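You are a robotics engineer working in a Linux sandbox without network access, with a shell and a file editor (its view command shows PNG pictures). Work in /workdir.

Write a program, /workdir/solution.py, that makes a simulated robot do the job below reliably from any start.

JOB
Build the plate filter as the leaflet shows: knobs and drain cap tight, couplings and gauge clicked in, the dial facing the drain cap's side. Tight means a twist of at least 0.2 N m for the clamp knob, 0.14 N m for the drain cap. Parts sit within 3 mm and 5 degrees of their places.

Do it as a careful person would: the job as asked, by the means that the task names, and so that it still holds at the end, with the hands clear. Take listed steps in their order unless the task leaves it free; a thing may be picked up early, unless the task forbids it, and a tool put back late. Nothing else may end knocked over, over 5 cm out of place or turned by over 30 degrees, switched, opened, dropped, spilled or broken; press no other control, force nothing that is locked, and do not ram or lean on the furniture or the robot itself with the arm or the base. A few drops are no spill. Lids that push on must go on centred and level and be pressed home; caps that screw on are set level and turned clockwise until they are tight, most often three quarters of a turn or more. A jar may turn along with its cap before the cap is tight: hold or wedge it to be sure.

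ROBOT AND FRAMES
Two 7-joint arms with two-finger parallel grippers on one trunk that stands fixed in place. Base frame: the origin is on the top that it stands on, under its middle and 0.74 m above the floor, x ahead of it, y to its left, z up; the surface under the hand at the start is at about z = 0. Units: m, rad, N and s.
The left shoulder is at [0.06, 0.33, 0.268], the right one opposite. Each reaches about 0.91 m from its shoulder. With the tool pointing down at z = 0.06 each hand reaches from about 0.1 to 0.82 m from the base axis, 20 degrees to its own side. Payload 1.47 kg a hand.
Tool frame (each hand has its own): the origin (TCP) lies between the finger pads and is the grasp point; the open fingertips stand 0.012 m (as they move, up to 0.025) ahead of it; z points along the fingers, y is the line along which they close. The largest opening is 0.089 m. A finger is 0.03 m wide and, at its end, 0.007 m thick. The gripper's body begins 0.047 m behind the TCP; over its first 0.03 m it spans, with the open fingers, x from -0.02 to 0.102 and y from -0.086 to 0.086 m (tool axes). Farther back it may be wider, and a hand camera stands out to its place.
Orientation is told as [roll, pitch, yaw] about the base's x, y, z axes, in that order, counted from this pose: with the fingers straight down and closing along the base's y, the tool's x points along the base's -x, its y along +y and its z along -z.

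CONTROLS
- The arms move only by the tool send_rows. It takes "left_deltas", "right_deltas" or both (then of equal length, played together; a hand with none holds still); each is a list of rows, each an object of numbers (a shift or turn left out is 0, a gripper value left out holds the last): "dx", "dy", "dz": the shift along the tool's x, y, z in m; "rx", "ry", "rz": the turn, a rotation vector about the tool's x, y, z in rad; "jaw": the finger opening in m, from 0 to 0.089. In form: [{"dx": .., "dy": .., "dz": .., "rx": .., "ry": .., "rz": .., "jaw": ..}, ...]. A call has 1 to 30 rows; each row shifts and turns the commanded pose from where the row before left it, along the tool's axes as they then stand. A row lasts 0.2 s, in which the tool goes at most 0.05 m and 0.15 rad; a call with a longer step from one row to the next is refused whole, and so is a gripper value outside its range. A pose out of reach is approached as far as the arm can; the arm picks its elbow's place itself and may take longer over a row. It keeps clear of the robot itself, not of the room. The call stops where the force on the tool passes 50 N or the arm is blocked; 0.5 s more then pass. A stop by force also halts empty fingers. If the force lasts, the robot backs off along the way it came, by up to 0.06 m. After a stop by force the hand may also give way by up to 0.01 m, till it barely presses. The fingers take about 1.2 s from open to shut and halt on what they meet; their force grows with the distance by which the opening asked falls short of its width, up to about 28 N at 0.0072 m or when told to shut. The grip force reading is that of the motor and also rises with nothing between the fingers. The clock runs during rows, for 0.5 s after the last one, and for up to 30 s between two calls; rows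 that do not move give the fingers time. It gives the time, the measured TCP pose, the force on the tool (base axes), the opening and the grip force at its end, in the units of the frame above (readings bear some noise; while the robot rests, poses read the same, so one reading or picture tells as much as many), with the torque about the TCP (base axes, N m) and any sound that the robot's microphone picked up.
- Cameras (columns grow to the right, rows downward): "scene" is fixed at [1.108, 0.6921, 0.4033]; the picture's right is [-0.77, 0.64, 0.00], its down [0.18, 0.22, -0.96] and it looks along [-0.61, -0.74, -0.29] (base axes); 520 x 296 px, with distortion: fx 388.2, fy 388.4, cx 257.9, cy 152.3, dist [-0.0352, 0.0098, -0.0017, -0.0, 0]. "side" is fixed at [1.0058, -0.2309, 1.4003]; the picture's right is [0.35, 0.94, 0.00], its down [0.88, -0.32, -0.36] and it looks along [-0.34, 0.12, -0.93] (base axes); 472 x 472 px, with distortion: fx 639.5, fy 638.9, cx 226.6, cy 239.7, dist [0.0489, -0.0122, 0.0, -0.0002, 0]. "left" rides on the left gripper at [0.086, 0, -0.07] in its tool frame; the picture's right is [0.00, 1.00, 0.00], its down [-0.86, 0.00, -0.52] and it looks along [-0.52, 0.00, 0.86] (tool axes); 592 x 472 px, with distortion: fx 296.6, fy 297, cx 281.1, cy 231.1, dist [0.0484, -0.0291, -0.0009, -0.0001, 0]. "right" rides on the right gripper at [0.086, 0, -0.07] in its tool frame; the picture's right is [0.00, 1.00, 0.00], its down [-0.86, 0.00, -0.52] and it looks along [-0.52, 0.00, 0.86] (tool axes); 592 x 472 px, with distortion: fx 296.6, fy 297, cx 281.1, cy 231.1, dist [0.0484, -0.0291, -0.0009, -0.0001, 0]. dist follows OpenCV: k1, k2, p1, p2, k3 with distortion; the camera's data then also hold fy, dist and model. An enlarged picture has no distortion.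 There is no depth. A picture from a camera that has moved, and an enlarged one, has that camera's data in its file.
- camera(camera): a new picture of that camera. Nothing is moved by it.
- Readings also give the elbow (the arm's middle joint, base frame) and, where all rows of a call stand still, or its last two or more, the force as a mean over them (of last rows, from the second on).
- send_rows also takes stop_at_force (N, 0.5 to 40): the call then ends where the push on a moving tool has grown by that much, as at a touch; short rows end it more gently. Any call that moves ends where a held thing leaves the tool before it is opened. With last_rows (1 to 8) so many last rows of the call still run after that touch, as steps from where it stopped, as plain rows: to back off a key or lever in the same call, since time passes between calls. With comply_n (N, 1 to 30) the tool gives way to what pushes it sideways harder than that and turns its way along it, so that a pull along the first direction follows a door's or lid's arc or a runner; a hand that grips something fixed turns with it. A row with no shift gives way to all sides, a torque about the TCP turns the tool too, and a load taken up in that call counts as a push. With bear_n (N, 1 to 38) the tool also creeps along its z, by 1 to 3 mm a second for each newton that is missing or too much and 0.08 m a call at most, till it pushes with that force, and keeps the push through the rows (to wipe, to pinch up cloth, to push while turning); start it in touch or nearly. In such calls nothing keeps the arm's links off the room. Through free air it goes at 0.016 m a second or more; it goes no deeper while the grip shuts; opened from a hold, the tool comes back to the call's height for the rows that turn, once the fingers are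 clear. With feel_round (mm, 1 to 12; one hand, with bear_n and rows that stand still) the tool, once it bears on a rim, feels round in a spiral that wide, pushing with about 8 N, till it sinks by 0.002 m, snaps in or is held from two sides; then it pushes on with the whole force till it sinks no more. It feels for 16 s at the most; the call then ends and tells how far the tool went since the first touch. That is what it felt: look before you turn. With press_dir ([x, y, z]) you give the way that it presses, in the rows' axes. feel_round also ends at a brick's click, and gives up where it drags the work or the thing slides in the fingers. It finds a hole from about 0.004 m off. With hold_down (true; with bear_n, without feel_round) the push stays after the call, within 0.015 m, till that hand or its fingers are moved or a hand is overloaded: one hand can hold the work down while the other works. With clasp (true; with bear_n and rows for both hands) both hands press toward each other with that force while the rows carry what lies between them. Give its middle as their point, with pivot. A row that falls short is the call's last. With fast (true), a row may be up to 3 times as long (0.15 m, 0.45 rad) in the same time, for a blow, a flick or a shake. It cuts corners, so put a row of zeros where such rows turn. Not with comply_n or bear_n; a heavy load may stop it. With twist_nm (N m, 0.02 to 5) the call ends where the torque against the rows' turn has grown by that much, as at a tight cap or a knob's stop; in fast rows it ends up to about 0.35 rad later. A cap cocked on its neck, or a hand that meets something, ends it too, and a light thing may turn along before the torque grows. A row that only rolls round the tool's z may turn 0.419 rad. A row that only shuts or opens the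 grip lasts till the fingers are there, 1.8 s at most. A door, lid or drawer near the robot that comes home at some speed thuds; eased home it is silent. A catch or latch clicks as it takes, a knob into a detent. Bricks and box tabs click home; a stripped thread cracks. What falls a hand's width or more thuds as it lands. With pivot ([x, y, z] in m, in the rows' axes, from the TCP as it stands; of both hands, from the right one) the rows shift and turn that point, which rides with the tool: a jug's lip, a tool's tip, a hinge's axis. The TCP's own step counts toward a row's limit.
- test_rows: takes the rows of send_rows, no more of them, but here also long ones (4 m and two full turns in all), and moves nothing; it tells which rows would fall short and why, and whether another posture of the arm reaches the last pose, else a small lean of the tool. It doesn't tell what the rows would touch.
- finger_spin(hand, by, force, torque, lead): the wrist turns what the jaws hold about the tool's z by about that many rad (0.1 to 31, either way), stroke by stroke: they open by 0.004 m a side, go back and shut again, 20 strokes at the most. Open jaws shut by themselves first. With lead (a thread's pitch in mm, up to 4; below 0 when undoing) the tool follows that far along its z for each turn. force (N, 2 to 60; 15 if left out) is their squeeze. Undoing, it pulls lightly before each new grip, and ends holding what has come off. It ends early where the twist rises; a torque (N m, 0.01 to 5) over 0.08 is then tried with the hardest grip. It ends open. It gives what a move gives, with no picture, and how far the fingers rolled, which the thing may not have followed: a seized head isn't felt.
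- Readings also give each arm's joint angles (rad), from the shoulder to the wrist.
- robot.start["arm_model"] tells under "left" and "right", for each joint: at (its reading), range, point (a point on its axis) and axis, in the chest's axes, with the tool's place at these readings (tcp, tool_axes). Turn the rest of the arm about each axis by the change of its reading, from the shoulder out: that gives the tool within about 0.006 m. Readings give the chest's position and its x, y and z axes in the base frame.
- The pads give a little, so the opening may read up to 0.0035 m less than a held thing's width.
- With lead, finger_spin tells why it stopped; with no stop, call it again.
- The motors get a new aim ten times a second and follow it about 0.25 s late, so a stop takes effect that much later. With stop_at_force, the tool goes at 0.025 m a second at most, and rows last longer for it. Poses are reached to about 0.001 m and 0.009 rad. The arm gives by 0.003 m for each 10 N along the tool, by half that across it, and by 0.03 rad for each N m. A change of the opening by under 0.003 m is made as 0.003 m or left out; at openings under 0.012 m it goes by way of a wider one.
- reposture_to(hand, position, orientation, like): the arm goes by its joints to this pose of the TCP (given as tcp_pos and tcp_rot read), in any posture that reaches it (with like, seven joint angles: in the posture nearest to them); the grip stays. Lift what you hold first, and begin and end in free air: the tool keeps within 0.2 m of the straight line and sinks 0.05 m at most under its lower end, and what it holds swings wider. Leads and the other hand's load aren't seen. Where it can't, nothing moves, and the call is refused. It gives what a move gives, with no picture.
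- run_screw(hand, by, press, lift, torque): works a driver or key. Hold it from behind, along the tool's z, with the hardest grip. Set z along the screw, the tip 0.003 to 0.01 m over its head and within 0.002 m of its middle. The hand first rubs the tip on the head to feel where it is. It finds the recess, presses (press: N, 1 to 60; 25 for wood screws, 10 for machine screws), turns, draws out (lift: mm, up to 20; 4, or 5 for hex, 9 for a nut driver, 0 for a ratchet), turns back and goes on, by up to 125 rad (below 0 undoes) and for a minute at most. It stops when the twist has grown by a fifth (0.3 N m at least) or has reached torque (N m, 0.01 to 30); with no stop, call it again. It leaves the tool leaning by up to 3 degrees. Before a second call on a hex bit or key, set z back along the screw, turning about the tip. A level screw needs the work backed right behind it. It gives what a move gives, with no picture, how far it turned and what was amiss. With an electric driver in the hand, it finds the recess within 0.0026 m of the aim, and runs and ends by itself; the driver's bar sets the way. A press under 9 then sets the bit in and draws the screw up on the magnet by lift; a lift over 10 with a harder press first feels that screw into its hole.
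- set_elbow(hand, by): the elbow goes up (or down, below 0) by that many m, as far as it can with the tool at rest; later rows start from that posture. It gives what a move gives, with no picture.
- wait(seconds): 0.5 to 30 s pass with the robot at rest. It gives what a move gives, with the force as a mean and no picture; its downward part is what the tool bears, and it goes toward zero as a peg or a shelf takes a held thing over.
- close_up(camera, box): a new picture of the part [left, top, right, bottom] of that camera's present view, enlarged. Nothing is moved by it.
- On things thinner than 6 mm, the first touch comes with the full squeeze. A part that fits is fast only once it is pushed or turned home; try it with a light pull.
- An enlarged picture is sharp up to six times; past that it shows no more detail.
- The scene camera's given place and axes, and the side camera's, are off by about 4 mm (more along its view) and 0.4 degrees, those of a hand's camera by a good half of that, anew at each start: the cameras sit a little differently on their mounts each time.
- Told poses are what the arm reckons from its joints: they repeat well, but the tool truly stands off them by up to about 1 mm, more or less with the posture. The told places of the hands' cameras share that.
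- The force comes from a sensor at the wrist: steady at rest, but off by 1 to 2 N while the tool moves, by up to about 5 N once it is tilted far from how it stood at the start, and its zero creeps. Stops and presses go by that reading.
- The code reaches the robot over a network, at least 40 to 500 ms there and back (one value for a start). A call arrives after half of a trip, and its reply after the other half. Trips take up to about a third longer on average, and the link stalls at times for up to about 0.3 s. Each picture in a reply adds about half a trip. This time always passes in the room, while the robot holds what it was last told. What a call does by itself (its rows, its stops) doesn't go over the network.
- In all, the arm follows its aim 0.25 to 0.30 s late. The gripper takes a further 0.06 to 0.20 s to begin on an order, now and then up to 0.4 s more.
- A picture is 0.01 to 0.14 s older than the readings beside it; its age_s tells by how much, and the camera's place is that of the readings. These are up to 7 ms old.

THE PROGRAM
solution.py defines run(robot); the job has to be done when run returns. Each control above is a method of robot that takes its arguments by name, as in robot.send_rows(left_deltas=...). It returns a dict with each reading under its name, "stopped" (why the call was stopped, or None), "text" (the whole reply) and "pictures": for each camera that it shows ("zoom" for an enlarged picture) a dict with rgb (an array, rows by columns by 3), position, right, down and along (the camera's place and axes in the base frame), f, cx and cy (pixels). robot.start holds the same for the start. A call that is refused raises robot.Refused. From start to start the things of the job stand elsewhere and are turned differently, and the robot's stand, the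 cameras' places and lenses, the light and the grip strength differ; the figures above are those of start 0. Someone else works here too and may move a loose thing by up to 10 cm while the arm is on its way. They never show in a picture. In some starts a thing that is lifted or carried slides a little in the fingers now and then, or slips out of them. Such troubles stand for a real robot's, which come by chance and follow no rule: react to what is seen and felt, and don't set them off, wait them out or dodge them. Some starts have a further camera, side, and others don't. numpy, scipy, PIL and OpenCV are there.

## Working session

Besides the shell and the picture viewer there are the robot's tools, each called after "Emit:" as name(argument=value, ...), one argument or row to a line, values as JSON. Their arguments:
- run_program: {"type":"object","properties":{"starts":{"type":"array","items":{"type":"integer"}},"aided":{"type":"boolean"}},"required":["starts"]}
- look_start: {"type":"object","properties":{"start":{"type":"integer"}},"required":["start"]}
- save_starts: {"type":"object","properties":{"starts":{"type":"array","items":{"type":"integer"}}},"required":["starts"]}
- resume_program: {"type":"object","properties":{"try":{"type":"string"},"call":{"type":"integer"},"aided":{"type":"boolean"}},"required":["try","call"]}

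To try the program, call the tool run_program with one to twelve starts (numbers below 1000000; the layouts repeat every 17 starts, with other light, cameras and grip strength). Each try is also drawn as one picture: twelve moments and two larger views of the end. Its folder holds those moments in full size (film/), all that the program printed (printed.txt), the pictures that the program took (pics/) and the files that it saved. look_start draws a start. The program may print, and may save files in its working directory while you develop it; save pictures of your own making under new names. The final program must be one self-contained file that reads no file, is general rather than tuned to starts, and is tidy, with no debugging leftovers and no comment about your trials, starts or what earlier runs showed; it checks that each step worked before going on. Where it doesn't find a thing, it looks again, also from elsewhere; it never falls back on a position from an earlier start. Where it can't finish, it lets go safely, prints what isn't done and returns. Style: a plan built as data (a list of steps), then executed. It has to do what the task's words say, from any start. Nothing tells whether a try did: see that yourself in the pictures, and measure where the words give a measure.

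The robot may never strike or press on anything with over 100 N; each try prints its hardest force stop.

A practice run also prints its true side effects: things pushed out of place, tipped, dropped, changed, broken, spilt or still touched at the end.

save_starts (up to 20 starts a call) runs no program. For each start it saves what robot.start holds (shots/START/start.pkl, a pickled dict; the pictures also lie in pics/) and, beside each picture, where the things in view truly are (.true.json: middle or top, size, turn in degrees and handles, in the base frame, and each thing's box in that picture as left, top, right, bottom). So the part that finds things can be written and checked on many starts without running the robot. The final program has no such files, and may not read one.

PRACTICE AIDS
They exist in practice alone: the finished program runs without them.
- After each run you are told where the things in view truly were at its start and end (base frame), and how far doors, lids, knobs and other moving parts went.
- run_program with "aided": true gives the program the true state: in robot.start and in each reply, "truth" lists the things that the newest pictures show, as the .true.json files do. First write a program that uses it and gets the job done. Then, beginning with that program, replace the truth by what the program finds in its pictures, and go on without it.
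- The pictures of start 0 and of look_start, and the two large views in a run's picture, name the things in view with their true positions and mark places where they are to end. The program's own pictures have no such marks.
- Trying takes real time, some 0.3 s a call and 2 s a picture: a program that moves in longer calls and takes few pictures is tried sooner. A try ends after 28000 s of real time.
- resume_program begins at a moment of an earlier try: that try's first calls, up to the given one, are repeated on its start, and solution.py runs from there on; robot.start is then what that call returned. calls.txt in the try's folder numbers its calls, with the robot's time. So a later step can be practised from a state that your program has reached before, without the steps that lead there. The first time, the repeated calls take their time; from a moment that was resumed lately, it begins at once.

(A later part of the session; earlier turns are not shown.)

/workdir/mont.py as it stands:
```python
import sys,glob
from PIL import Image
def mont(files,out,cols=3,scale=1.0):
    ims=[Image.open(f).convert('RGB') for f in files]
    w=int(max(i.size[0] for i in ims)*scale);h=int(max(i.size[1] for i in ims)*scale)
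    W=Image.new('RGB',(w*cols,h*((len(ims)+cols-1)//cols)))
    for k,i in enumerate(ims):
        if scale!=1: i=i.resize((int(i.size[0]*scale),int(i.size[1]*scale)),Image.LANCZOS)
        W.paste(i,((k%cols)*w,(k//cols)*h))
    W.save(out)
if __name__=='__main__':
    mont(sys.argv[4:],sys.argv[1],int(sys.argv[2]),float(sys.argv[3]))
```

View /tmp/m.png

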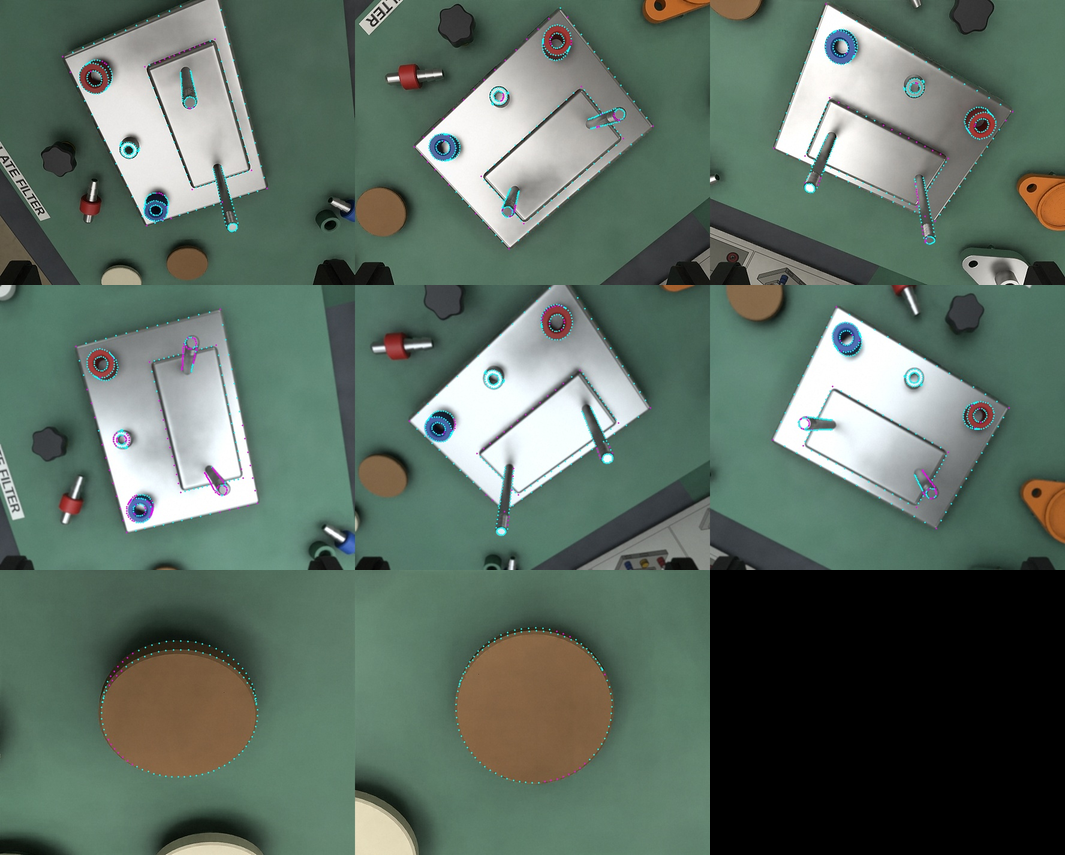

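```bash
cd /workdir/runs/032_start7; cut -c1-250 dbg.txt | grep -av "stop_at_force" | sed -n 1,90p; grep -a "stock cpu" dbg.txt | cut -c1-1300
```

```text
   0     0    0 === STEP 0 bench surveyed
   7    12   16 find_base (498.7 -78.2 5.3|t0.0 y-0.1) 0.8113007463457811
  23    28   36  calibrate 0.73 (500.1 -78.8 7.7|t0.0 y-0.1) d [ 1.5 -0.6 -0.3] rot [-0.  0. -0.]
  23    28   36  calibrate 0.83 (500.3 -80.0 7.3|t0.1 y-0.0) d [ 0.1 -1.2 -0.5] rot [-0.  -0.1  0.1]
  23    28   36 mount [ 1.8 -2.  -3.5] [-0.19 -0.1   0.02] [1.3951 1.2832 1.2019]
  38    42   57  ELBOW left [-0.066, 0.3349, 0.538] [-0.073, -0.606, -0.271, 2.155, -0.155, 1.576, -0.895] []
  44    51   69  ELBOW right [0.172, -0.3139, 0.543] [-0.164, 0.239, 0.717, 1.768, -0.164, 1.199, 1.299] []
  62    65   92  calibrate 0.71 (499.8 -79.2 6.6|t0.0 y-0.5) d [-0.5  0.8 -1.4] rot [-0.   0.  -0.5]
  62    65   93  calibrate 0.76 (500.0 -79.5 6.0|t0.1 y-0.6) d [ 0.2 -0.3 -0.6] rot [-0.  -0.1 -0. ]
  62    65   93 mount [ 2.1  1.9 -4.3] [ 0.01 -0.19  0.32] [1.314  1.2288 1.1682]
  78    76  115 leaflet (329.9 -85.9 0.0|t0.0 y-0.6) cpu3.0
  78    76  136 stock cpu20.2 MISSING [] fine pad 0.93 (565.6 149.4 15.7|t2.3 y0.4); fine pad 0.83 (646.1 69.1 14.9|t1.4 y0.4); coarse pad 0.80 (565.4 69.3 16.7|t0.4 y0.3); fine pad 0.79 (645.9 149.2 15.8|t2.3 y2.4); coarse pad 0.73 (645.9 229.5 15.7
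  78    76  136 === STEP 1 layer 1: feed plate on the rods
  78    76  136 ROUTE feed plate (534.9 -270.0 12.3|t3.0 y-0.4) pick r(535.9 -270.7 35.3|y1.564 l0.031,0.043) c0.08 r-1.3 o71 put r(500.0 -79.5 60.8|y1.561 l-0.000,-0.000) c0.25 r-0.9 o63 g0.00 cpu0.3
  85   108  167 examine feed plate 0.81 (534.6 -269.6 15.0|t0.5 y-0.4) d [-0.6  0.5  2.7] nv 2
  85   108  167 examine feed plate 0.81 (534.6 -269.6 15.0|t0.5 y-0.4) d [ 0. -0. -0.] nv 2
  85   108  168 ROUTE feed plate (534.6 -269.6 15.0|t0.0 y-0.4) pick r(534.6 -269.6 38.1|y1.563 l-0.000,-0.000) c0.08 r-1.4 o71 put r(500.0 -79.5 60.8|y1.561 l-0.000,-0.000) c0.25 r-0.9 o63 g0.00 cpu0.0
  91   117  179 send1  r(534.8 -270.1 37.3|y1.566 l-0.000,-0.000) r-1.34 q3 0.2 e0.53 F[ 0.4 -0.4  0.4] T0.0 w55.9 
  95   121  188 check_load 0.81 (498.7 -80.0 140.7|t0.3 y-0.5) d [-0.8 -0.5 -0.5] rot [ 0.1 -0.2 -0.1]
  96   121  189 check_base 0.76 (499.5 -79.9 7.0|t0.0 y-0.6) d [-0.4 -0.4 -1. ] rot [ 0.  0. -0.]
 105   137  216 sight feed plate 0.80 (499.6 -78.9 38.2|t0.8 y-1.1) d [0.6 0.4 0.4] nv 1
 105   137  216 === STEP 2 layer 1: coarse pad in its plate
 105   137  217 ROUTE coarse pad (565.4 69.3 16.7|t0.4 y0.3) pick l(565.6 69.3 41.7|y-1.154 l0.002,0.006) c0.10 r0.6 o61 put l(499.5 -79.9 73.3|y-1.581 l-0.000,-0.000) c0.65 r0.8 o53 g0.00 cpu0.6
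 113   149  230 examine coarse pad 0.86 (565.5 69.9 16.4|t0.4 y0.6) d [ 0.1  0.5 -0.3] nv 2
 113   149  230 examine coarse pad 0.85 (565.5 69.9 16.4|t0.4 y0.1) d [-0.  -0.1  0.1] nv 2
 113   149  230 ROUTE coarse pad (565.5 69.9 16.4|t0.0 y0.6) pick l(565.5 69.9 41.4|y-1.309 l-0.000,-0.000) c0.10 r0.8 o61 put l(499.5 -79.9 73.3|y-1.581 l-0.000,-0.000) c0.65 r0.8 o53 g0.00 cpu0.2
 119   158  239 send1  l(565.7 69.6 41.7|y-1.306 l-0.003,-0.003) r0.76 q3 0.1 e0.49 F[0.4 0.  0.2] T0.01 w45.6 
 123   163  248 check_load 0.68 (500.2 -79.6 68.5|t0.7 y-15.7) d [0.3 0.  0.3] rot [ 0.7 -0.1 -0. ]
 124   163  249 check_base 0.75 (500.5 -80.5 7.6|t0.0 y0.0) d [ 1.  -0.6 -0.4] rot [-0.  -0.   0.6]
 132   173  265 sight coarse pad 0.87 (500.7 -81.1 47.5|t0.1 y-18.7) d [-0.1  0.8 -0.2] nv 1
 132   173  265 === STEP 3 layer 2: drain plate on the rods
 132   173  265 ROUTE drain plate (635.6 -271.7 14.1|t7.5 y-0.6) pick r(632.6 -271.4 37.0|y1.560 l-0.013,-0.130) c0.10 r-1.3 o71 put r(500.5 -80.5 74.8|y1.571 l-0.000,-0.000) c0.22 r-0.9 o63 g0.00 cpu0.1
 140   184  277 examine drain plate 0.78 (634.9 -269.6 14.9|t0.5 y-0.7) d [-0.2  2.   0.9] nv 2
 140   184  277 examine drain plate 0.78 (634.9 -269.6 14.9|t0.5 y-0.7) d [-0. -0. -0.] nv 2
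 140   184  278 ROUTE drain plate (634.9 -269.6 14.9|t0.0 y-0.7) pick r(634.9 -269.6 38.0|y1.559 l-0.000,-0.000) c0.10 r-1.3 o71 put r(500.5 -80.5 74.8|y1.571 l-0.000,-0.000) c0.22 r-0.9 o63 g0.00 cpu0.1
 146   193  288 send1  r(635.0 -269.3 38.5|y1.568 l0.000,0.002) r-1.24 q3 0.4 e0.47 F[ 0.2 -0.6  0.2] T0.0 w55.9 
 150   198  298 check_load 0.80 (497.9 -81.4 140.3|t0.3 y-0.1) d [-1.3 -0.  -0.9] rot [ 0.1 -0.1  0.2]
 151   198  299 check_base 0.80 (499.5 -79.7 7.1|t0.0 y-0.6) d [-1.   0.8 -0.9] rot [ 0.   0.  -0.6]
 159   211  317 sight drain plate 0.75 (500.4 -79.7 52.0|t0.4 y-0.6) d [ 1.3 -0.   1. ] nv 1
 159   211  317 === STEP 4 layer 2: coarse pad in its plate
 159   211  317 ROUTE coarse pad (645.9 229.5 15.7|t2.9 y1.7) pick l(644.9 228.8 40.7|y-0.894 l0.027,-0.042) c0.10 r0.6 o61 put l(499.5 -79.7 87.3|y-1.843 l-0.000,-0.000) c0.43 r1.0 o53 g0.00 cpu0.2
 167   223  329 examine coarse pad 0.88 (645.4 229.7 16.8|t0.4 y0.6) d [-0.3  0.2  1.1] nv 2
 167   223  329 examine coarse pad 0.88 (645.4 229.7 16.7|t0.4 y2.0) d [ 0.  0. -0.] nv 2
 167   223  330 ROUTE coarse pad (645.4 229.7 16.8|t0.0 y0.6) pick l(645.4 229.7 41.8|y0.000 l-0.000,-0.000) c0.10 r-0.1 o61 put l(499.5 -79.7 87.3|y-1.843 l-0.000,-0.000) c0.43 r1.0 o53 g0.00 cpu0.2
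 174   233  341 send1  l(645.5 229.3 42.2|y0.002 l-0.001,-0.000) r-0.05 q3 -0.2 e0.47 F[0.2 0.1 0.4] T0.02 w46.0 
 178   240  353 check_load 0.85 (499.5 -80.5 81.0|t0.7 y-105.5) d [-0.1  0.1 -0.1] rot [ 0.4 -0.2 -0. ]
 179   240  354 check_base 0.75 (500.3 -80.4 7.6|t0.0 y-0.1) d [ 0.8 -0.7 -0.4] rot [-0.  -0.   0.5]
 187   250  371 sight coarse pad 0.81 (501.2 -81.2 60.9|t0.1 y-105.2) d [ 0.2 -0.4 -0.2] nv 1
 187   250  371 === STEP 5 layer 3: feed plate on the rods
 187   250  371 ROUTE feed plate (534.8 -415.3 13.2|t3.0 y-0.2) pick r(535.9 -415.8 36.3|y1.568 l0.021,0.047) c0.09 r-1.6 o71 put r(500.3 -80.4 88.8|y1.569 l-0.000,-0.000) c0.09 r-0.9 o63 g0.00 cpu0.2
 196   264  386 examine feed plate 0.85 (534.9 -414.9 14.7|t0.1 y-0.6) d [-0.1  0.5  1.5] nv 2
 196   264  386 examine feed plate 0.85 (534.9 -414.9 14.7|t0.1 y-0.6) d [-0. -0. -0.] nv 2
 196   264  386 ROUTE feed plate (534.9 -414.9 14.7|t0.0 y-0.6) pick r(534.9 -414.9 37.8|y1.561 l-0.000,-0.000) c0.08 r-1.6 o71 put r(500.3 -80.4 88.8|y1.569 l-0.000,-0.000) c0.09 r-0.9 o63 g0.00 cpu0.1
 200   272  396 send1  r(535.1 -415.2 37.7|y1.561 l0.003,-0.002) r-1.51 q3 0.5 e0.52 F[ 0.4 -0.4  0.1] T-0.01 w55.9 
 204   277  407 check_load 0.79 (498.8 -79.9 140.4|t0.2 y-0.0) d [-0.8  0.2 -0. ] rot [ 0.1 -0.1  0. ]
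 205   277  408 check_base 0.81 (499.3 -79.3 7.0|t0.0 y-0.6) d [-1.   1.1 -1. ] rot [ 0.   0.  -0.5]
 212   289  424 sight feed plate 0.81 (500.1 -79.0 66.2|t0.8 y-0.6) d [0.6 0.1 0.9] nv 1
 212   289  424 === STEP 6 layer 3: fine pad in its plate
 212   289  425 ROUTE fine pad (565.6 149.4 15.7|t2.3 y0.4) pick l(564.7 149.0 40.7|y-1.015 l0.017,-0.036) c0.09 r0.5 o61 put l(499.3 -79.3 101.3|y-1.843 l-0.000,-0.000) c0.50 r1.0 o53 g0.00 cpu0.6
 220   299  436 examine fine pad 0.84 (565.3 150.0 16.2|t0.9 y2.3) d [-0.2  0.6  0.5] nv 2
 220   299  436 examine fine pad 0.43 (565.2 150.0 16.2|t0.8 y3.7) d [-0. -0.  0.] nv 2
 220   299  436 ROUTE fine pad (565.3 150.0 16.2|t0.0 y2.3) pick l(565.3 150.0 41.2|y-1.309 l-0.000,-0.000) c0.09 r0.8 o61 put l(499.3 -79.3 101.3|y-1.843 l-0.000,-0.000) c0.50 r1.0 o53 g0.00 cpu0.2
 224   306  443 send1  l(564.4 149.8 40.8|y-1.304 l0.001,-0.003) r0.74 q3 0.4 e0.50 F[ 0.3 -0.1  0.7] T0.02 w45.6 
 228   311  451 check_load 0.79 (498.9 -80.2 96.1|t0.8 y-30.6) d [-0.5 -1.1 -0.2] rot [ 0.8 -0.4 -0. ]
 229   311  452 check_base 0.80 (500.4 -80.4 7.8|t0.0 y-0.1) d [ 1.1 -1.1 -0.2] rot [-0.  -0.   0.5]
 237   321  467 sight fine pad 0.91 (501.3 -80.9 75.5|t0.2 y-34.8) d [ 0.6  0.3 -0.2] nv 1
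 237   321  467 === STEP 7 layer 4: drain plate on the rods
 237   321  467 ROUTE drain plate (634.9 -416.7 14.8|t2.7 y-0.5) pick r(634.0 -416.0 37.9|y1.562 l-0.027,-0.038) c0.10 r-1.6 o71 put r(500.4 -80.4 102.8|y1.570 l-0.000,-0.000) c0.09 r-0.9 o63 g0.00 cpu0.1
 245   333  479 examine drain plate 0.83 (635.0 -414.6 15.1|t0.4 y-0.7) d [0.2 1.9 0.2] nv 2
 245   333  479 examine drain plate 0.83 (635.0 -414.6 15.1|t0.4 y-0.7) d [-0. -0. -0.] nv 2
 245   333  479 ROUTE drain plate (635.0 -414.6 15.1|t0.0 y-0.7) pick r(635.0 -414.6 38.1|y1.559 l-0.000,-0.000) c0.10 r-1.4 o71 put r(500.4 -80.4 102.8|y1.570 l-0.000,-0.000) c0.09 r-0.9 o63 g0.00 cpu0.1
 251   342  489 send1  r(634.6 -414.8 38.0|y1.556 l0.002,0.005) r-1.33 q3 0.7 e0.45 F[ 0.4 -0.7 -0.1] T0.0 w55.9 
 254   347  496 TROUBLE Slipped('the drain plate slipped out of the fingers')
 268   360  513 stock cpu2.4 MISSING [] fine pad 0.83 (646.1 69.1 14.9|t1.4 y0.4); fine pad 0.79 (645.9 149.2 15.8|t2.3 y2.4); gauge 0.59 (446.9 250.2 17.1|t89.7 y-262.1); red coupling 0.59 (442.2 42.9 20.8|t89.5 y89.4); blue coupling 0.59 (670.9 13.
 268   360  514 TROUBLE Trouble('there is no clear way to take the drain plate to its place')
 270   365  517 TROUBLE Trouble('there is no clear way to take the drain plate to its place')
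 272   367  519 GAVE UP
  78    76  136 stock cpu20.2 MISSING [] fine pad 0.93 (565.6 149.4 15.7|t2.3 y0.4); fine pad 0.83 (646.1 69.1 14.9|t1.4 y0.4); coarse pad 0.80 (565.4 69.3 16.7|t0.4 y0.3); fine pad 0.79 (645.9 149.2 15.8|t2.3 y2.4); coarse pad 0.73 (645.9 229.5 15.7|t2.9 y1.7); feed plate 0.69 (534.8 -415.3 13.2|t3.0 y-0.2); feed plate 0.68 (534.9 -270.0 12.3|t3.0 y-0.4); drain plate 0.60 (634.9 -416.7 14.8|t2.7 y-0.5); gauge 0.59 (446.9 250.2 17.1|t89.7 y-262.1); red coupling 0.59 (442.2 42.9 20.8|t89.5 y89.4); blue coupling 0.59 (670.9 13.9 17.8|t90.6 y-188.7); feed plate 0.58 (433.9 -414.1 11.4|t2.9 y-1.0); knob 0.58 (621.6 -116.1 7.2|t4.0 y27.3); drain plate 0.56 (635.6 -271.7 14.1|t7.5 y-0.6); drain cap 0.53 (707.9 186.3 4.4|t11.3 y-2.8); head 0.52 (397.4 -231.5 8.8|t8.6 y1.0); knob 0.44 (423.8 -36.8 11.1|t1.7 y16.8)
 268   360  513 stock cpu2.4 MISSING [] fine pad 0.83 (646.1 69.1 14.9|t1.4 y0.4); fine pad 0.79 (645.9 149.2 15.8|t2.3 y2.4); gauge 0.59 (446.9 250.2 17.1|t89.7 y-262.1); red coupling 0.59 (442.2 42.9 20.8|t89.5 y89.4); blue coupling 0.59 (670.9 13.9 17.8|t90.6 y-188.7); feed plate 0.58 (433.9 -414.1 11.4|t2.9 y-1.0); knob 0.58 (621.6 -116.1 7.2|t4.0 y27.3); drain cap 0.53 (707.9 186.3 4.4|t11.3 y-2.8); head 0.52 (397.4 -231.5 8.8|t8.6 y1.0); knob 0.44 (423.8 -36.8 11.1|t1.7 y16.8); drain plate 0.76 (582.1 -280.5 7.5|t0.1 y21.7)
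```

```bash
cd /workdir/runs/032_start1; grep -a "stock cpu" dbg.txt | cut -c1-1300 | head -1; grep -an "mount" dbg.txt; awk '/=== STEP 11/,0' dbg.txt | cut -c1-230 | head -120
```

```text
  79   103  159 stock cpu16.1 MISSING [] fine pad 0.91 (564.6 199.5 16.8|t1.7 y-2.2); fine pad 0.82 (644.9 119.4 16.8|t1.5 y0.9); feed plate 0.80 (534.4 -219.7 15.3|t0.6 y-0.1); fine pad 0.80 (644.6 199.4 16.8|t2.2 y1.2); feed plate 0.79 (534.3 -364.6 16.7|t1.1 y-0.1); coarse pad 0.77 (564.5 119.6 17.9|t0.3 y-0.2); coarse pad 0.73 (644.9 279.4 16.4|t3.3 y-6.5); drain plate 0.71 (635.1 -220.1 14.1|t2.0 y-0.2); drain plate 0.70 (634.4 -365.0 16.0|t1.1 y-0.2); gauge 0.67 (408.3 276.9 17.1|t89.5 y44.6); feed plate 0.65 (433.8 -363.8 15.0|t2.7 y-0.6); head 0.64 (427.8 -236.3 15.5|t10.8 y61.1); drain cap 0.63 (573.8 305.0 11.1|t9.1 y4.5); knob 0.59 (435.3 150.5 16.1|t75.5 y-250.5); knob 0.59 (626.9 27.8 9.1|t0.6 y55.8); red coupling 0.55 (389.7 -49.6 19.3|t92.7 y-28.9); blue coupling 0.43 (381.0 147.2 19.7|t90.9 y-267.3)
5:  26    39   48 mount [ 0.9 -0.6 -2.4] [-0.19 -0.02 -0.1 ] [1.4675 1.381  1.4045]
10:  63    87  115 mount [ 3.2 -0.8 -0.8] [-0.19 -0.12  0.04] [1.378  1.3063 1.3021]
 349   590  800 === STEP 11 head on the stack
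 349   590  800 ROUTE head (427.8 -236.3 15.5|t10.8 y61.1) pick r(427.9 -230.9 44.1|y2.629 l-0.188,0.004) c0.31 r-1.9 o71 put r(499.4 -30.9 136.8|y1.571 l-0.000,-0.000) c0.09 r-0.9 o63 g1.20 cpu0.1
 357   604  816 examine head 0.71 (428.3 -236.0 14.2|t11.0 y61.3) d [ 0.5  0.4 -1.3] nv 2
 357   604  816 examine head 0.71 (428.3 -236.0 14.2|t11.0 y61.3) d [0. 0. 0.] nv 2
 357   604  816 ROUTE head (428.3 -236.0 14.2|t11.0 y61.3) pick r(428.4 -230.4 42.7|y-0.508 l-0.193,0.002) c0.65 r0.9 o71 put r(499.4 -30.9 136.8|y1.571 l-0.000,-0.000) c0.09 r-0.9 o63 g1.20 cpu0.1
 360   614  825 ELBOW right [0.099, -0.2632, 0.555] [-1.368, -0.171, 1.721, 2.499, -0.019, 0.688, 0.874] []
 362   618  829 send9 {'stop_at_force': 4.5} r(428.3 -229.6 42.8|y-0.508 l-0.193,0.003) r0.74 q3 2.0 e0.54 F[0.4 0.2 0.8] T-0.01 w70.8 
 363   620  835 send1  r(428.4 -229.5 43.4|y-0.510 l-0.193,0.004) r0.75 q3 2.0 e0.54 F[-1.   0.   4.7] T0.0 w55.9 
 367   629  851 ELBOW right [0.1968, -0.303, 0.5309] [-0.061, 0.344, 0.733, 1.874, -0.267, 1.026, -0.782] []
 368   629  852 check_load 0.71 (499.8 -29.3 139.9|t0.5 y-179.3) d [0.2 0.6 0.3] rot [-0.1  0.3  0.9]
 369   629  854 check_base 0.84 (500.0 -29.0 7.9|t0.0 y-0.3) d [ 0.5  1.9 -0.1] rot [-0.   0.  -0.3]
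 373   638  865 send12 {'stop_at_force': 3.5} r(499.6 -29.8 137.5|y1.551 l-0.003,-0.010) r-0.73 q3 0.7 e0.53 F[ 0.2  0.1 -2.2] T0.0 w55.9 
 377   642  874 sight head 0.61 (500.2 -29.1 107.3|t0.5 y-180.2) d [ 0.2 -0.1 -0.6] nv 1
 377   642  874 === STEP 12 first knob on its rod
 377   642  874 ROUTE knob (626.9 27.8 9.1|t0.6 y55.8) pick l(626.6 27.5 50.2|y0.975 l0.008,-0.007) c0.12 r-1.6 o42 put l(499.8 -71.0 171.6|y1.304 l-0.000,-0.000) c0.17 r-2.1 o34 g0.00 cpu0.2
 385   658  892 examine knob 0.65 (627.1 27.7 8.6|t0.5 y56.2) d [ 0.2 -0.1 -0.5] nv 2
 385   658  892 examine knob 0.65 (627.1 27.7 8.6|t0.5 y56.2) d [-0.   0.1 -0.1] nv 2
 385   658  892 ROUTE knob (627.1 27.7 8.6|t0.0 y56.2) pick l(627.1 27.7 49.7|y0.981 l-0.000,-0.000) c0.13 r-1.5 o42 put l(499.8 -71.0 171.6|y1.304 l-0.000,-0.000) c0.13 r-2.0 o34 g0.00 cpu0.1
 390   668  900 send9 {'stop_at_force': 4.5} l(627.2 27.5 49.7|y0.981 l-0.001,-0.002) r-1.47 q3 -0.0 e0.44 F[-0.7  0.2  0.1] T0.01 w42.5 
 391   670  904 send1  l(626.9 27.7 49.5|y0.981 l-0.001,-0.002) r-1.47 q3 -0.0 e0.44 F[-0.4  0.3  0.3] T0.01 w27.6 
 395   675  912 check_load 0.74 (500.4 -72.2 152.4|t0.4 y74.9) d [-0.1 -2.2  0.2] rot [-0.4  0.2 -0. ]
 396   675  914 check_base 0.79 (499.6 -30.1 7.7|t0.0 y-0.1) d [-0.3 -1.1 -0.3] rot [0.  0.  0.2]
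 400   682  921 send8 {'stop_at_force': 3.5} l(499.9 -71.3 173.5|y1.306 l0.008,-0.007) r-2.05 q3 -0.0 e0.51 F[ 2.  -2.5 -0.6] T0.01 w27.6 ['stopped in row 8 (left hand): FORCE']
 402   685  928 send2 {'stop_at_force': 3.5} l(499.8 -70.4 173.6|y1.315 l-0.005,-0.006) r-2.05 q3 -0.0 e0.51 F[ 0.4 -3.  -0.3] T0.0 w27.6 ['stopped in row 2 (left hand): FORCE']
 404   688  935 send2 {'stop_at_force': 3.5} l(499.8 -70.9 174.8|y1.306 l0.004,-0.011) r-2.05 q3 -0.0 e0.51 F[ 0.5 -1.4 -0.1] T0.01 w27.6 ['stopped in row 2 (left hand): FORCE']
 406   691  944 send2 {'stop_at_force': 3.5} l(499.9 -69.2 175.4|y1.304 l0.007,-0.009) r-2.05 q3 -0.0 e0.51 F[ 2.2 -3.1 -1. ] T0.01 w27.6 ['stopped in row 2 (left hand): FORCE']
 408   694  954 send3 {'stop_at_force': 3.5} l(500.1 -69.4 175.3|y1.304 l0.010,0.003) r-2.04 q3 -0.0 e0.51 F[ 0.4 -1.3  0.7] T0.01 w27.6 ['stopped in row 3 (left hand): FORCE']
 410   696  962 send3 {'stop_at_force': 3.5} l(500.1 -69.1 177.2|y1.315 l0.006,-0.011) r-2.05 q3 -0.0 e0.51 F[ 1.8  0.8 -0.3] T0.0 w27.6 ['stopped in row 1 (left hand): FORCE']
 412   699  971 send3 {'stop_at_force': 3.5} l(499.9 -71.5 177.5|y1.308 l0.010,-0.007) r-2.05 q3 -0.0 e0.51 F[ 1.   0.2 -0.1] T0.01 w27.6 ['stopped in row 3 (left hand): FORCE']
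 414   702  981 send3 {'stop_at_force': 3.5} l(499.7 -71.0 177.6|y1.306 l0.001,-0.003) r-2.04 q3 -0.0 e0.51 F[ 2.2 -1.8 -0.4] T0.01 w27.6 ['stopped in row 3 (left hand): FORCE']
 416   705  989 send3 {'stop_at_force': 3.5} l(499.1 -70.1 178.3|y1.306 l0.003,-0.008) r-2.05 q3 -0.0 e0.51 F[ 1.9 -1.2 -0.2] T0.0 w27.6 ['stopped in row 3 (left hand): FORCE']
 418   707  997 send4 {'stop_at_force': 3.5} l(498.5 -68.7 179.9|y1.308 l0.007,-0.013) r-2.05 q3 -0.0 e0.51 F[ 2.5 -1.7 -0.5] T0.01 w27.6 ['stopped in row 1 (left hand): FORCE']
 420   711 1008 send4 {'stop_at_force': 3.5} l(500.3 -71.0 179.2|y1.308 l0.012,0.008) r-2.04 q3 -0.0 e0.51 F[-0.4  0.   0.3] T0.0 w27.1 ['stopped in row 3 (left hand): FORCE']
 422   714 1018 send4 {'stop_at_force': 3.5} l(499.9 -69.8 179.3|y1.304 l-0.009,-0.009) r-2.04 q3 -0.0 e0.51 F[-2.1 -1.5  0.4] T0.0 w27.1 ['stopped in row 3 (left hand): FORCE']
 424   716 1027 send4 {'stop_at_force': 3.5} l(499.6 -70.3 179.4|y1.313 l0.016,-0.009) r-2.06 q3 -0.0 e0.51 F[-0.9 -0.6  0.5] T0.0 w27.1 ['stopped in row 3 (left hand): FORCE']
 426   719 1033 check_load 0.27 (499.1 -70.6 151.5|t0.2 y75.1) d [ 0.4  1.4 -0.8] rot [-0.6  0.1 -0.1]
 426   719 1033 check_load 0.51 (499.1 -71.0 147.7|t2.8 y78.9) d [ 0.5  2.  -4.7] rot [-3.6  0.6  3.7]
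 426   719 1033 check_load 0.40 (499.8 -67.5 149.1|t1.7 y79.0) d [ 0.1 -0.  -3.4] rot [-10.3   2.7   3.8]
 426   719 1033 check_load 0.32 (498.6 -72.1 150.0|t7.5 y77.0) d [ 1.7  6.4 -3.2] rot [ 3.2 -0.5  1.8]
 426   719 1033 check_load 0.45 (499.2 -70.4 148.8|t3.8 y76.5) d [-0.2 -0.9 -3.7] rot [-4.5  1.   1.3]
 426   719 1033 check_load 0.41 (499.7 -67.3 149.4|t1.2 y79.8) d [-1.  -3.5 -3.2] rot [-10.8   2.7   4.6]
 426   719 1033 check_load 0.42 (499.2 -70.2 149.6|t5.8 y74.1) d [ 1.   4.  -3.7] rot [ 4.5 -1.8 -1.1]
 426   719 1033 check_load 0.53 (499.0 -71.3 147.2|t2.7 y79.8) d [ 1.5  5.5 -5.1] rot [-3.4  0.7  4.6]
 426   719 1033 check_load 0.39 (499.2 -70.3 148.2|t1.2 y73.4) d [ 0.3  1.2 -4.2] rot [-10.8   2.7  -1.9]
 426   719 1033 check_load 0.18 (496.3 -81.4 153.1|t12.9 y76.2) d [ 0.8  2.8 -0.5] rot [-2.2  0.7  1. ]
 427   719 1035 check_base 0.84 (499.5 -30.2 7.7|t0.0 y-0.2) d [-0.1 -0.1 -0.3] rot [-0.   0.  -0.1]
 431   727 1045 send8 {'stop_at_force': 3.5} l(499.4 -72.6 179.3|y1.243 l0.068,-0.018) r-2.03 q3 -0.0 e0.50 F[1.4 1.1 0.5] T0.02 w27.1 ['stopped in row 8 (left hand): FORCE']
 433   729 1052 send2 {'stop_at_force': 3.5} l(499.4 -72.8 179.3|y1.238 l0.071,-0.019) r-2.02 q3 -0.0 e0.50 F[0.  3.6 1.4] T-0.02 w27.1 ['stopped in row 2 (left hand): FORCE']
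 435   732 1059 send2 {'stop_at_force': 3.5} l(499.3 -72.6 179.3|y1.245 l0.065,-0.021) r-2.03 q3 -0.0 e0.50 F[0.8 0.9 0.2] T0.0 w27.1 ['stopped in row 2 (left hand): FORCE']
 437   735 1067 send2 {'stop_at_force': 3.5} l(499.3 -72.6 179.3|y1.238 l0.067,-0.021) r-2.02 q3 -0.0 e0.50 F[2.1 1.3 0.1] T0.01 w27.1 ['stopped in row 2 (left hand): FORCE']
 439   738 1076 send2 {'stop_at_force': 3.5} l(499.3 -72.7 179.3|y1.239 l0.069,-0.021) r-2.03 q3 -0.0 e0.50 F[0.5 0.8 0.6] T0.01 w27.1 ['stopped in row 2 (left hand): FORCE']
 441   740 1084 send2 {'stop_at_force': 3.5} l(499.3 -72.7 179.3|y1.239 l0.069,-0.021) r-2.03 q3 -0.0 e0.50 F[0.  0.6 0.2] T0.01 w27.1 ['stopped in row 2 (left hand): FORCE']
 443   743 1093 send2 {'stop_at_force': 3.5} l(499.3 -72.8 179.3|y1.245 l0.069,-0.019) r-2.03 q3 -0.0 e0.50 F[ 2.2  0.5 -1.6] T0.0 w27.1 ['stopped in row 2 (left hand): FORCE']
 445   746 1100 send2 {'stop_at_force': 3.5} l(499.4 -72.8 179.3|y1.241 l0.068,-0.016) r-2.02 q3 -0.0 e0.50 F[0.  0.7 0.2] T0.01 w27.1 ['stopped in row 2 (left hand): FORCE']
 447   749 1109 send2 {'stop_at_force': 3.5} l(499.3 -72.7 179.3|y1.243 l0.068,-0.018) r-2.03 q3 -0.0 e0.50 F[ 2.1  0.3 -2.2] T0.02 w27.1 ['stopped in row 2 (left hand): FORCE']
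 449   752 1118 send2 {'stop_at_force': 3.5} l(498.8 -73.0 181.4|y1.236 l0.064,-0.022) r-2.02 q3 -0.0 e0.50 F[ 1.4 -1.8 -0.3] T-0.01 w26.9 ['stopped in row 2 (left hand): FORCE']
 451   755 1126 send3 {'stop_at_force': 3.5} l(498.8 -73.8 181.2|y1.243 l0.070,-0.021) r-2.03 q3 -0.0 e0.50 F[1.1 1.4 1. ] T0.0 w26.9 ['stopped in row 3 (left hand): FORCE']
 453   758 1134 send3 {'stop_at_force': 3.5} l(498.9 -73.6 181.6|y1.235 l0.065,-0.013) r-2.02 q3 -0.0 e0.50 F[0.7 0.9 0.9] T0.01 w26.9 ['stopped in row 3 (left hand): FORCE']
 455   761 1142 send3 {'stop_at_force': 3.5} l(498.8 -73.9 181.3|y1.245 l0.069,-0.021) r-2.03 q3 -0.0 e0.50 F[1.8 1.5 0.4] T0.0 w26.9 ['stopped in row 3 (left hand): FORCE']
 457   763 1147 check_load 0.36 (497.7 -72.5 151.0|t0.3 y74.4) d [ 0.4  1.6 -0.8] rot [ 0.  -0.1 -0.2]
 457   763 1147 check_load 0.40 (497.5 -72.7 151.0|t2.6 y76.9) d [ 0.5  2.2 -0.9] rot [-2.2  0.6  2.3]
 457   763 1147 check_load 0.38 (497.7 -72.2 151.6|t2.4 y76.5) d [-1.  -2.2 -1.1] rot [-12.8   4.3   2.1]
 457   763 1147 check_load 0.34 (497.3 -73.2 150.9|t3.6 y75.8) d [ 2.   6.7 -1.2] rot [ 7.9 -2.5  1.2]
 457   763 1147 check_load 0.40 (497.7 -72.3 151.7|t2.9 y75.4) d [-0.6 -1.1 -0.4] rot [-2.4  0.9  0.8]
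 457   763 1147 check_load 0.30 (498.7 -69.6 152.8|t0.8 y76.1) d [-1.7 -4.4 -0.1] rot [-9.8  3.2  1.6]
 457   763 1147 check_load 0.31 (497.2 -73.1 151.4|t6.0 y74.6) d [ 1.   3.8 -0.9] rot [ 5.5 -1.7 -0. ]
 457   763 1147 check_load 0.37 (497.4 -72.9 150.3|t1.7 y76.2) d [ 1.6  5.4 -1.3] rot [-1.3  0.4  1.6]
 457   763 1148 check_load 0.37 (497.5 -72.9 149.8|t1.2 y76.3) d [-0.3 -0.3 -2.6] rot [-9.4  3.1  1.8]
 457   763 1148 check_load 0.25 (493.1 -85.0 150.2|t18.4 y75.0) d [ 0.9  3.4 -2.6] rot [-6.2  2.3  0.6]
 458   763 1149 check_base 0.79 (499.4 -30.2 7.7|t0.0 y-0.2) d [-0.1  0.  -0.3] rot [-0.  0.  0.]
 462   771 1158 send8 {'stop_at_force': 3.5} l(498.9 -73.3 181.5|y1.245 l0.068,-0.025) r-2.03 q3 -0.0 e0.50 F[-1.   0.6  0.8] T-0.02 w26.9 ['stopped in row 7 (left hand): FORCE']
 464   774 1167 send3 {'stop_at_force': 3.5} l(499.0 -73.3 181.5|y1.245 l0.067,-0.015) r-2.03 q3 -0.0 e0.50 F[-1.1  0.5 -0.1] T0.0 w26.9 ['stopped in row 3 (left hand): FORCE']
 466   776 1174 send3 {'stop_at_force': 3.5} l(498.9 -73.3 181.5|y1.236 l0.068,-0.018) r-2.02 q3 -0.0 e0.50 F[ 1.6  1.7 -0.5] T-0.01 w26.9 ['stopped in row 3 (left hand): FORCE']
 468   779 1184 send3 {'stop_at_force': 3.5} l(498.4 -73.6 181.7|y1.236 l0.069,-0.021) r-2.02 q3 -0.0 e0.50 F[2.  1.4 0.2] T0.0 w26.9 ['stopped in row 3 (left hand): FORCE']
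 470   782 1192 send3 {'stop_at_force': 3.5} l(498.8 -73.8 181.6|y1.245 l0.065,-0.015) r-2.03 q3 -0.0 e0.50 F[1.6 1.9 0.6] T0.0 w26.9 ['stopped in row 3 (left hand): FORCE']
 472   784 1200 send3 {'stop_at_force': 3.5} l(498.6 -73.9 181.6|y1.236 l0.070,-0.019) r-2.02 q3 -0.0 e0.50 F[0.4 1.1 0.6] T-0.01 w26.9 ['stopped in row 3 (left hand): FORCE']
 474   787 1207 send3 {'stop_at_force': 3.5} l(498.6 -74.0 181.5|y1.246 l0.070,-0.020) r-2.04 q3 -0.0 e0.50 F[1.4 1.5 0.3] T-0.01 w26.9 ['stopped in row 3 (left hand): FORCE']
 476   790 1215 send3 {'stop_at_force': 3.5} l(498.8 -73.9 181.3|y1.236 l0.067,-0.016) r-2.02 q3 -0.0 e0.50 F[-0.1  0.7  0.5] T0.0 w26.9 ['stopped in row 3 (left hand): FORCE']
 478   793 1224 send3 {'stop_at_force': 3.5} l(498.4 -73.4 181.4|y1.246 l0.060,-0.022) r-2.03 q3 -0.0 e0.50 F[2.  1.3 0.6] T0.0 w26.9 ['stopped in row 3 (left hand): FORCE']
 480   795 1232 send3 {'stop_at_force': 3.5} l(498.2 -73.6 181.7|y1.239 l0.068,-0.026) r-2.03 q3 -0.0 e0.50 F[ 4.  -0.8 -0.1] T0.0 w26.9 ['stopped in row 3 (left hand): FORCE']
 482   798 1241 send3 {'stop_at_force': 3.5} l(498.5 -73.7 181.5|y1.239 l0.068,-0.012) r-2.02 q3 -0.0 e0.50 F[1.9 1.  1.1] T0.0 w26.9 ['stopped in row 3 (left hand): FORCE']
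 484   801 1249 send3 {'stop_at_force': 3.5} l(498.7 -73.8 181.3|y1.239 l0.068,-0.012) r-2.02 q3 -0.0 e0.50 F[0.7 0.6 1.1] T0.0 w26.9 ['stopped in row 3 (left hand): FORCE']
 486   804 1258 send3 {'stop_at_force': 3.5} l(498.2 -73.8 181.6|y1.240 l0.066,-0.025) r-2.03 q3 -0.0 e0.50 F[0.6 1.2 0.6] T0.01 w26.9 ['stopped in row 3 (left hand): FORCE']
 487   805 1261 TROUBLE Trouble('the knob would not go down into place')
 490   814 1275  send9 {'stop_at_force': 3.5} l(407.2 11.5 58.4|y-1.374 l-0.066,-0.015) r0.63 q3 0.2 e0.54 F[-0.8  0.7  0.4] T0.01 w26.9 ['stopped in row 9 (left hand): FORCE']
 492   818 1281 ROUTE knob (407.1 9.8 13.0|t0.1 y-75.0) pick l(407.2 9.7 54.2|y-1.308 l0.002,0.001) c0.09 r0.5 o42 put l(499.2 -72.2 171.6|y1.306 l-0.000,-0.000) c0.12 r-2.0 o34 g0.00 cpu0.3
 499   827 1291 examine knob 0.71 (407.6 10.7 8.9|t0.1 y-61.6) d [ 0.5  0.9 -4.2] nv 2
 499   827 1292 examine knob 0.71 (407.6 10.7 8.9|t0.1 y58.5) d [ 0.   0.  -0.1] nv 2
 499   827 1292 ROUTE knob (407.6 10.7 8.9|t0.0 y-61.6) pick l(407.6 10.7 50.0|y-1.075 l-0.000,-0.000) c0.09 r0.3 o42 put l(499.2 -72.2 171.6|y1.306 l-0.000,-0.000) c0.12 r-2.0 o34 g0.00 cpu0.1
 504   836 1299 send9 {'stop_at_force': 4.5} l(407.3 10.4 49.6|y-1.076 l0.002,0.001) r0.25 q3 0.2 e0.53 F[-0.7  0.  -0.1] T0.01 w42.7 
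 505   838 1303 send1  l(407.1 10.5 49.4|y-1.076 l0.002,0.001) r0.25 q3 0.2 e0.53 F[-0.6  0.2  0. ] T0.01 w27.6 
 509   847 1315 check_load 0.65 (498.6 -72.6 151.6|t0.3 y71.4) d [-0.4 -0.4  0.3] rot [-0.1  0.1 -3.2]
 510   847 1316 check_base 0.80 (498.9 -30.3 7.7|t0.0 y-0.3) d [-0.4 -0.1 -0.3] rot [-0.   0.  -0.1]
 514   854 1325 send8 {'stop_at_force': 3.5} l(499.1 -72.6 171.7|y1.358 l0.002,-0.008) r-2.11 q3 0.0 e0.51 F[-0.4  0.   0.5] T0.02 w27.1 ['stopped in row 8 (left hand): FORCE']
 515   858 1337 send13 {'bear_n': 3.0} l(499.0 -72.4 170.8|y-2.829 l-0.002,-0.006) r1.84 q3 0.7 e0.49 F[-0.5  0.8  2.7] T0.04 w27.1 
 521   869 1351 send1  l(499.3 -72.3 172.0|y1.297 l0.006,0.002) r-2.04 q3 0.0 e0.50 F[ 1.4  0.7 -0.2] T-0.02 w27.6 
 522   873 1363 send14 {'twist_nm': 0.32} l(498.7 -72.6 171.0|y2.793 l0.002,-0.001) r2.46 q3 0.8 e0.49 F[ 0.4  0.4 -0.3] T-0.01 w27.6 
 528   884 1378 send1  l(499.0 -72.6 169.6|y0.705 l-0.000,-0.000) r-1.48 q3 0.1 e0.50 F[ 1.7 -2.4 -0.2] T0.02 w27.6 
 529   888 1392 send13 {'twist_nm': 0.3} l(499.3 -72.5 168.8|y2.755 l0.001,-0.003) r2.50 q3 0.8 e0.49 F[ 1.3 -2.2 -0.1] T0.03 w27.6 
 535   899 1407 send1  l(499.2 -72.7 168.9|y1.707 l0.004,0.001) r-2.42 q3 -0.1 e0.50 F[-0.2 -0.1  0. ] T0.02 w27.6 
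 536   904 1424 send15 {'twist_nm': 0.29} l(499.2 -72.3 167.7|y2.823 l-0.002,0.001) r2.44 q3 0.8 e0.49 F[ 0.1 -0.8 -2.1] T-0.01 w27.6 
 542   915 1440 send1  l(499.3 -72.0 167.5|y0.732 l0.002,-0.005) r-1.50 q3 0.1 e0.51 F[ 2.1 -2.5 -0.1] T0.01 w27.6 
 543   919 1455 send13 {'twist_nm': 0.3} l(498.7 -72.4 166.6|y2.767 l-0.004,-0.006) r2.48 q3 0.8 e0.49 F[ 0.4 -0.7 -0.1] T-0.03 w27.6 
 549   931 1468 send1  l(499.2 -72.7 166.6|y1.714 l-0.004,0.004) r-2.43 q3 -0.1 e0.50 F[ 1.6  0.  -0.2] T0.01 w27.6 
 550   935 1480 send15 {'twist_nm': 0.29} l(499.6 -72.6 165.6|y2.819 l-0.002,0.001) r2.44 q3 0.8 e0.48 F[ 2.3 -0.2 -0.2] T0.03 w27.6 
 556   946 1495 send1  l(498.5 -73.1 165.0|y0.728 l0.001,-0.001) r-1.50 q3 0.1 e0.50 F[ 2.2 -2.3 -0.1] T0.02 w27.1 
 557   949 1508 send13 {'twist_nm': 0.28} l(499.6 -72.6 164.1|y2.755 l-0.004,-0.004) r2.50 q3 0.8 e0.49 F[ 3.6 -2.6 -0.2] T0.03 w27.1 
 561   958 1519 send1  l(498.8 -72.1 165.5|y1.704 l-0.000,0.002) r-2.42 q3 -0.1 e0.50 F[ 1.6 -1.1 -0.2] T0.0 w27.6 
 562   963 1534 send15 {'twist_nm': 0.32} l(498.9 -72.2 164.2|y2.824 l-0.003,-0.001) r2.45 q3 0.8 e0.49 F[ 0.2 -0.9 -2.4] T-0.02 w27.6 
 566   971 1543 send1  l(498.8 -72.3 164.3|y-0.313 l0.001,0.002) r-0.50 q3 0.2 e0.50 F[-0.4  0.2 -0.2] T0.01 w27.6 
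 567   973 1550 send5 {'twist_nm': 0.31} l(499.0 -72.2 164.0|y-1.964 l-0.002,0.001) r1.06 q3 0.5 e0.50 F[-0.6  0.2 -0.3] T0.03 w27.6 
 572   979 1559 sight knob 0.70 (498.7 -72.3 122.7|t0.8 y4.2) d [0.2 0.2 0.1] nv 1
 572   979 1559 === STEP 13 second knob on its rod
 572   979 1561 TROUBLE Trouble('there is no clear way to take the knob to its place')
 574   985 1567 TROUBLE Trouble('there is no clear way to take the knob to its place')
 576   989 1572 TROUBLE Trouble('there is no clear way to take the knob to its place')
 578   994 1576 GAVE UP
```

```bash
cd /workdir/runs/032_start1; ls fits | grep -E "^(0395|0396|0426|0509)"; python ../../mont.py /tmp/m.png 2 0.9 fits/0395_check_load_74.jpg fits/0426_check_load_51.jpg fits/0509_check_load_65.jpg fits/0457_check_load_36.jpg; sed -n 396,412p calls.txt | cut -c1-300
```

```text
0395_check_load_74.jpg
0396_check_base_79.jpg
0426_check_load_18.jpg
0426_check_load_27.jpg
0426_check_load_32.jpg
0426_check_load_39.jpg
0426_check_load_40.jpg
0426_check_load_41.jpg
0426_check_load_42.jpg
0426_check_load_45.jpg
0426_check_load_51.jpg
0426_check_load_53.jpg
0509_check_load_65.jpg
396 675.9 s close_up
397 677.3 s send_rows
398 678.5 s send_rows
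399 679.7 s send_rows
400 682.5 s send_rows
401 683.8 s send_rows
402 685.4 s send_rows
403 686.7 s send_rows
404 688.2 s send_rows
405 689.4 s send_rows
406 690.9 s send_rows
407 692.1 s send_rows
408 693.6 s send_rows
409 694.8 s send_rows
410 696.0 s send_rows
411 697.5 s send_rows
412 699.1 s send_rows
```

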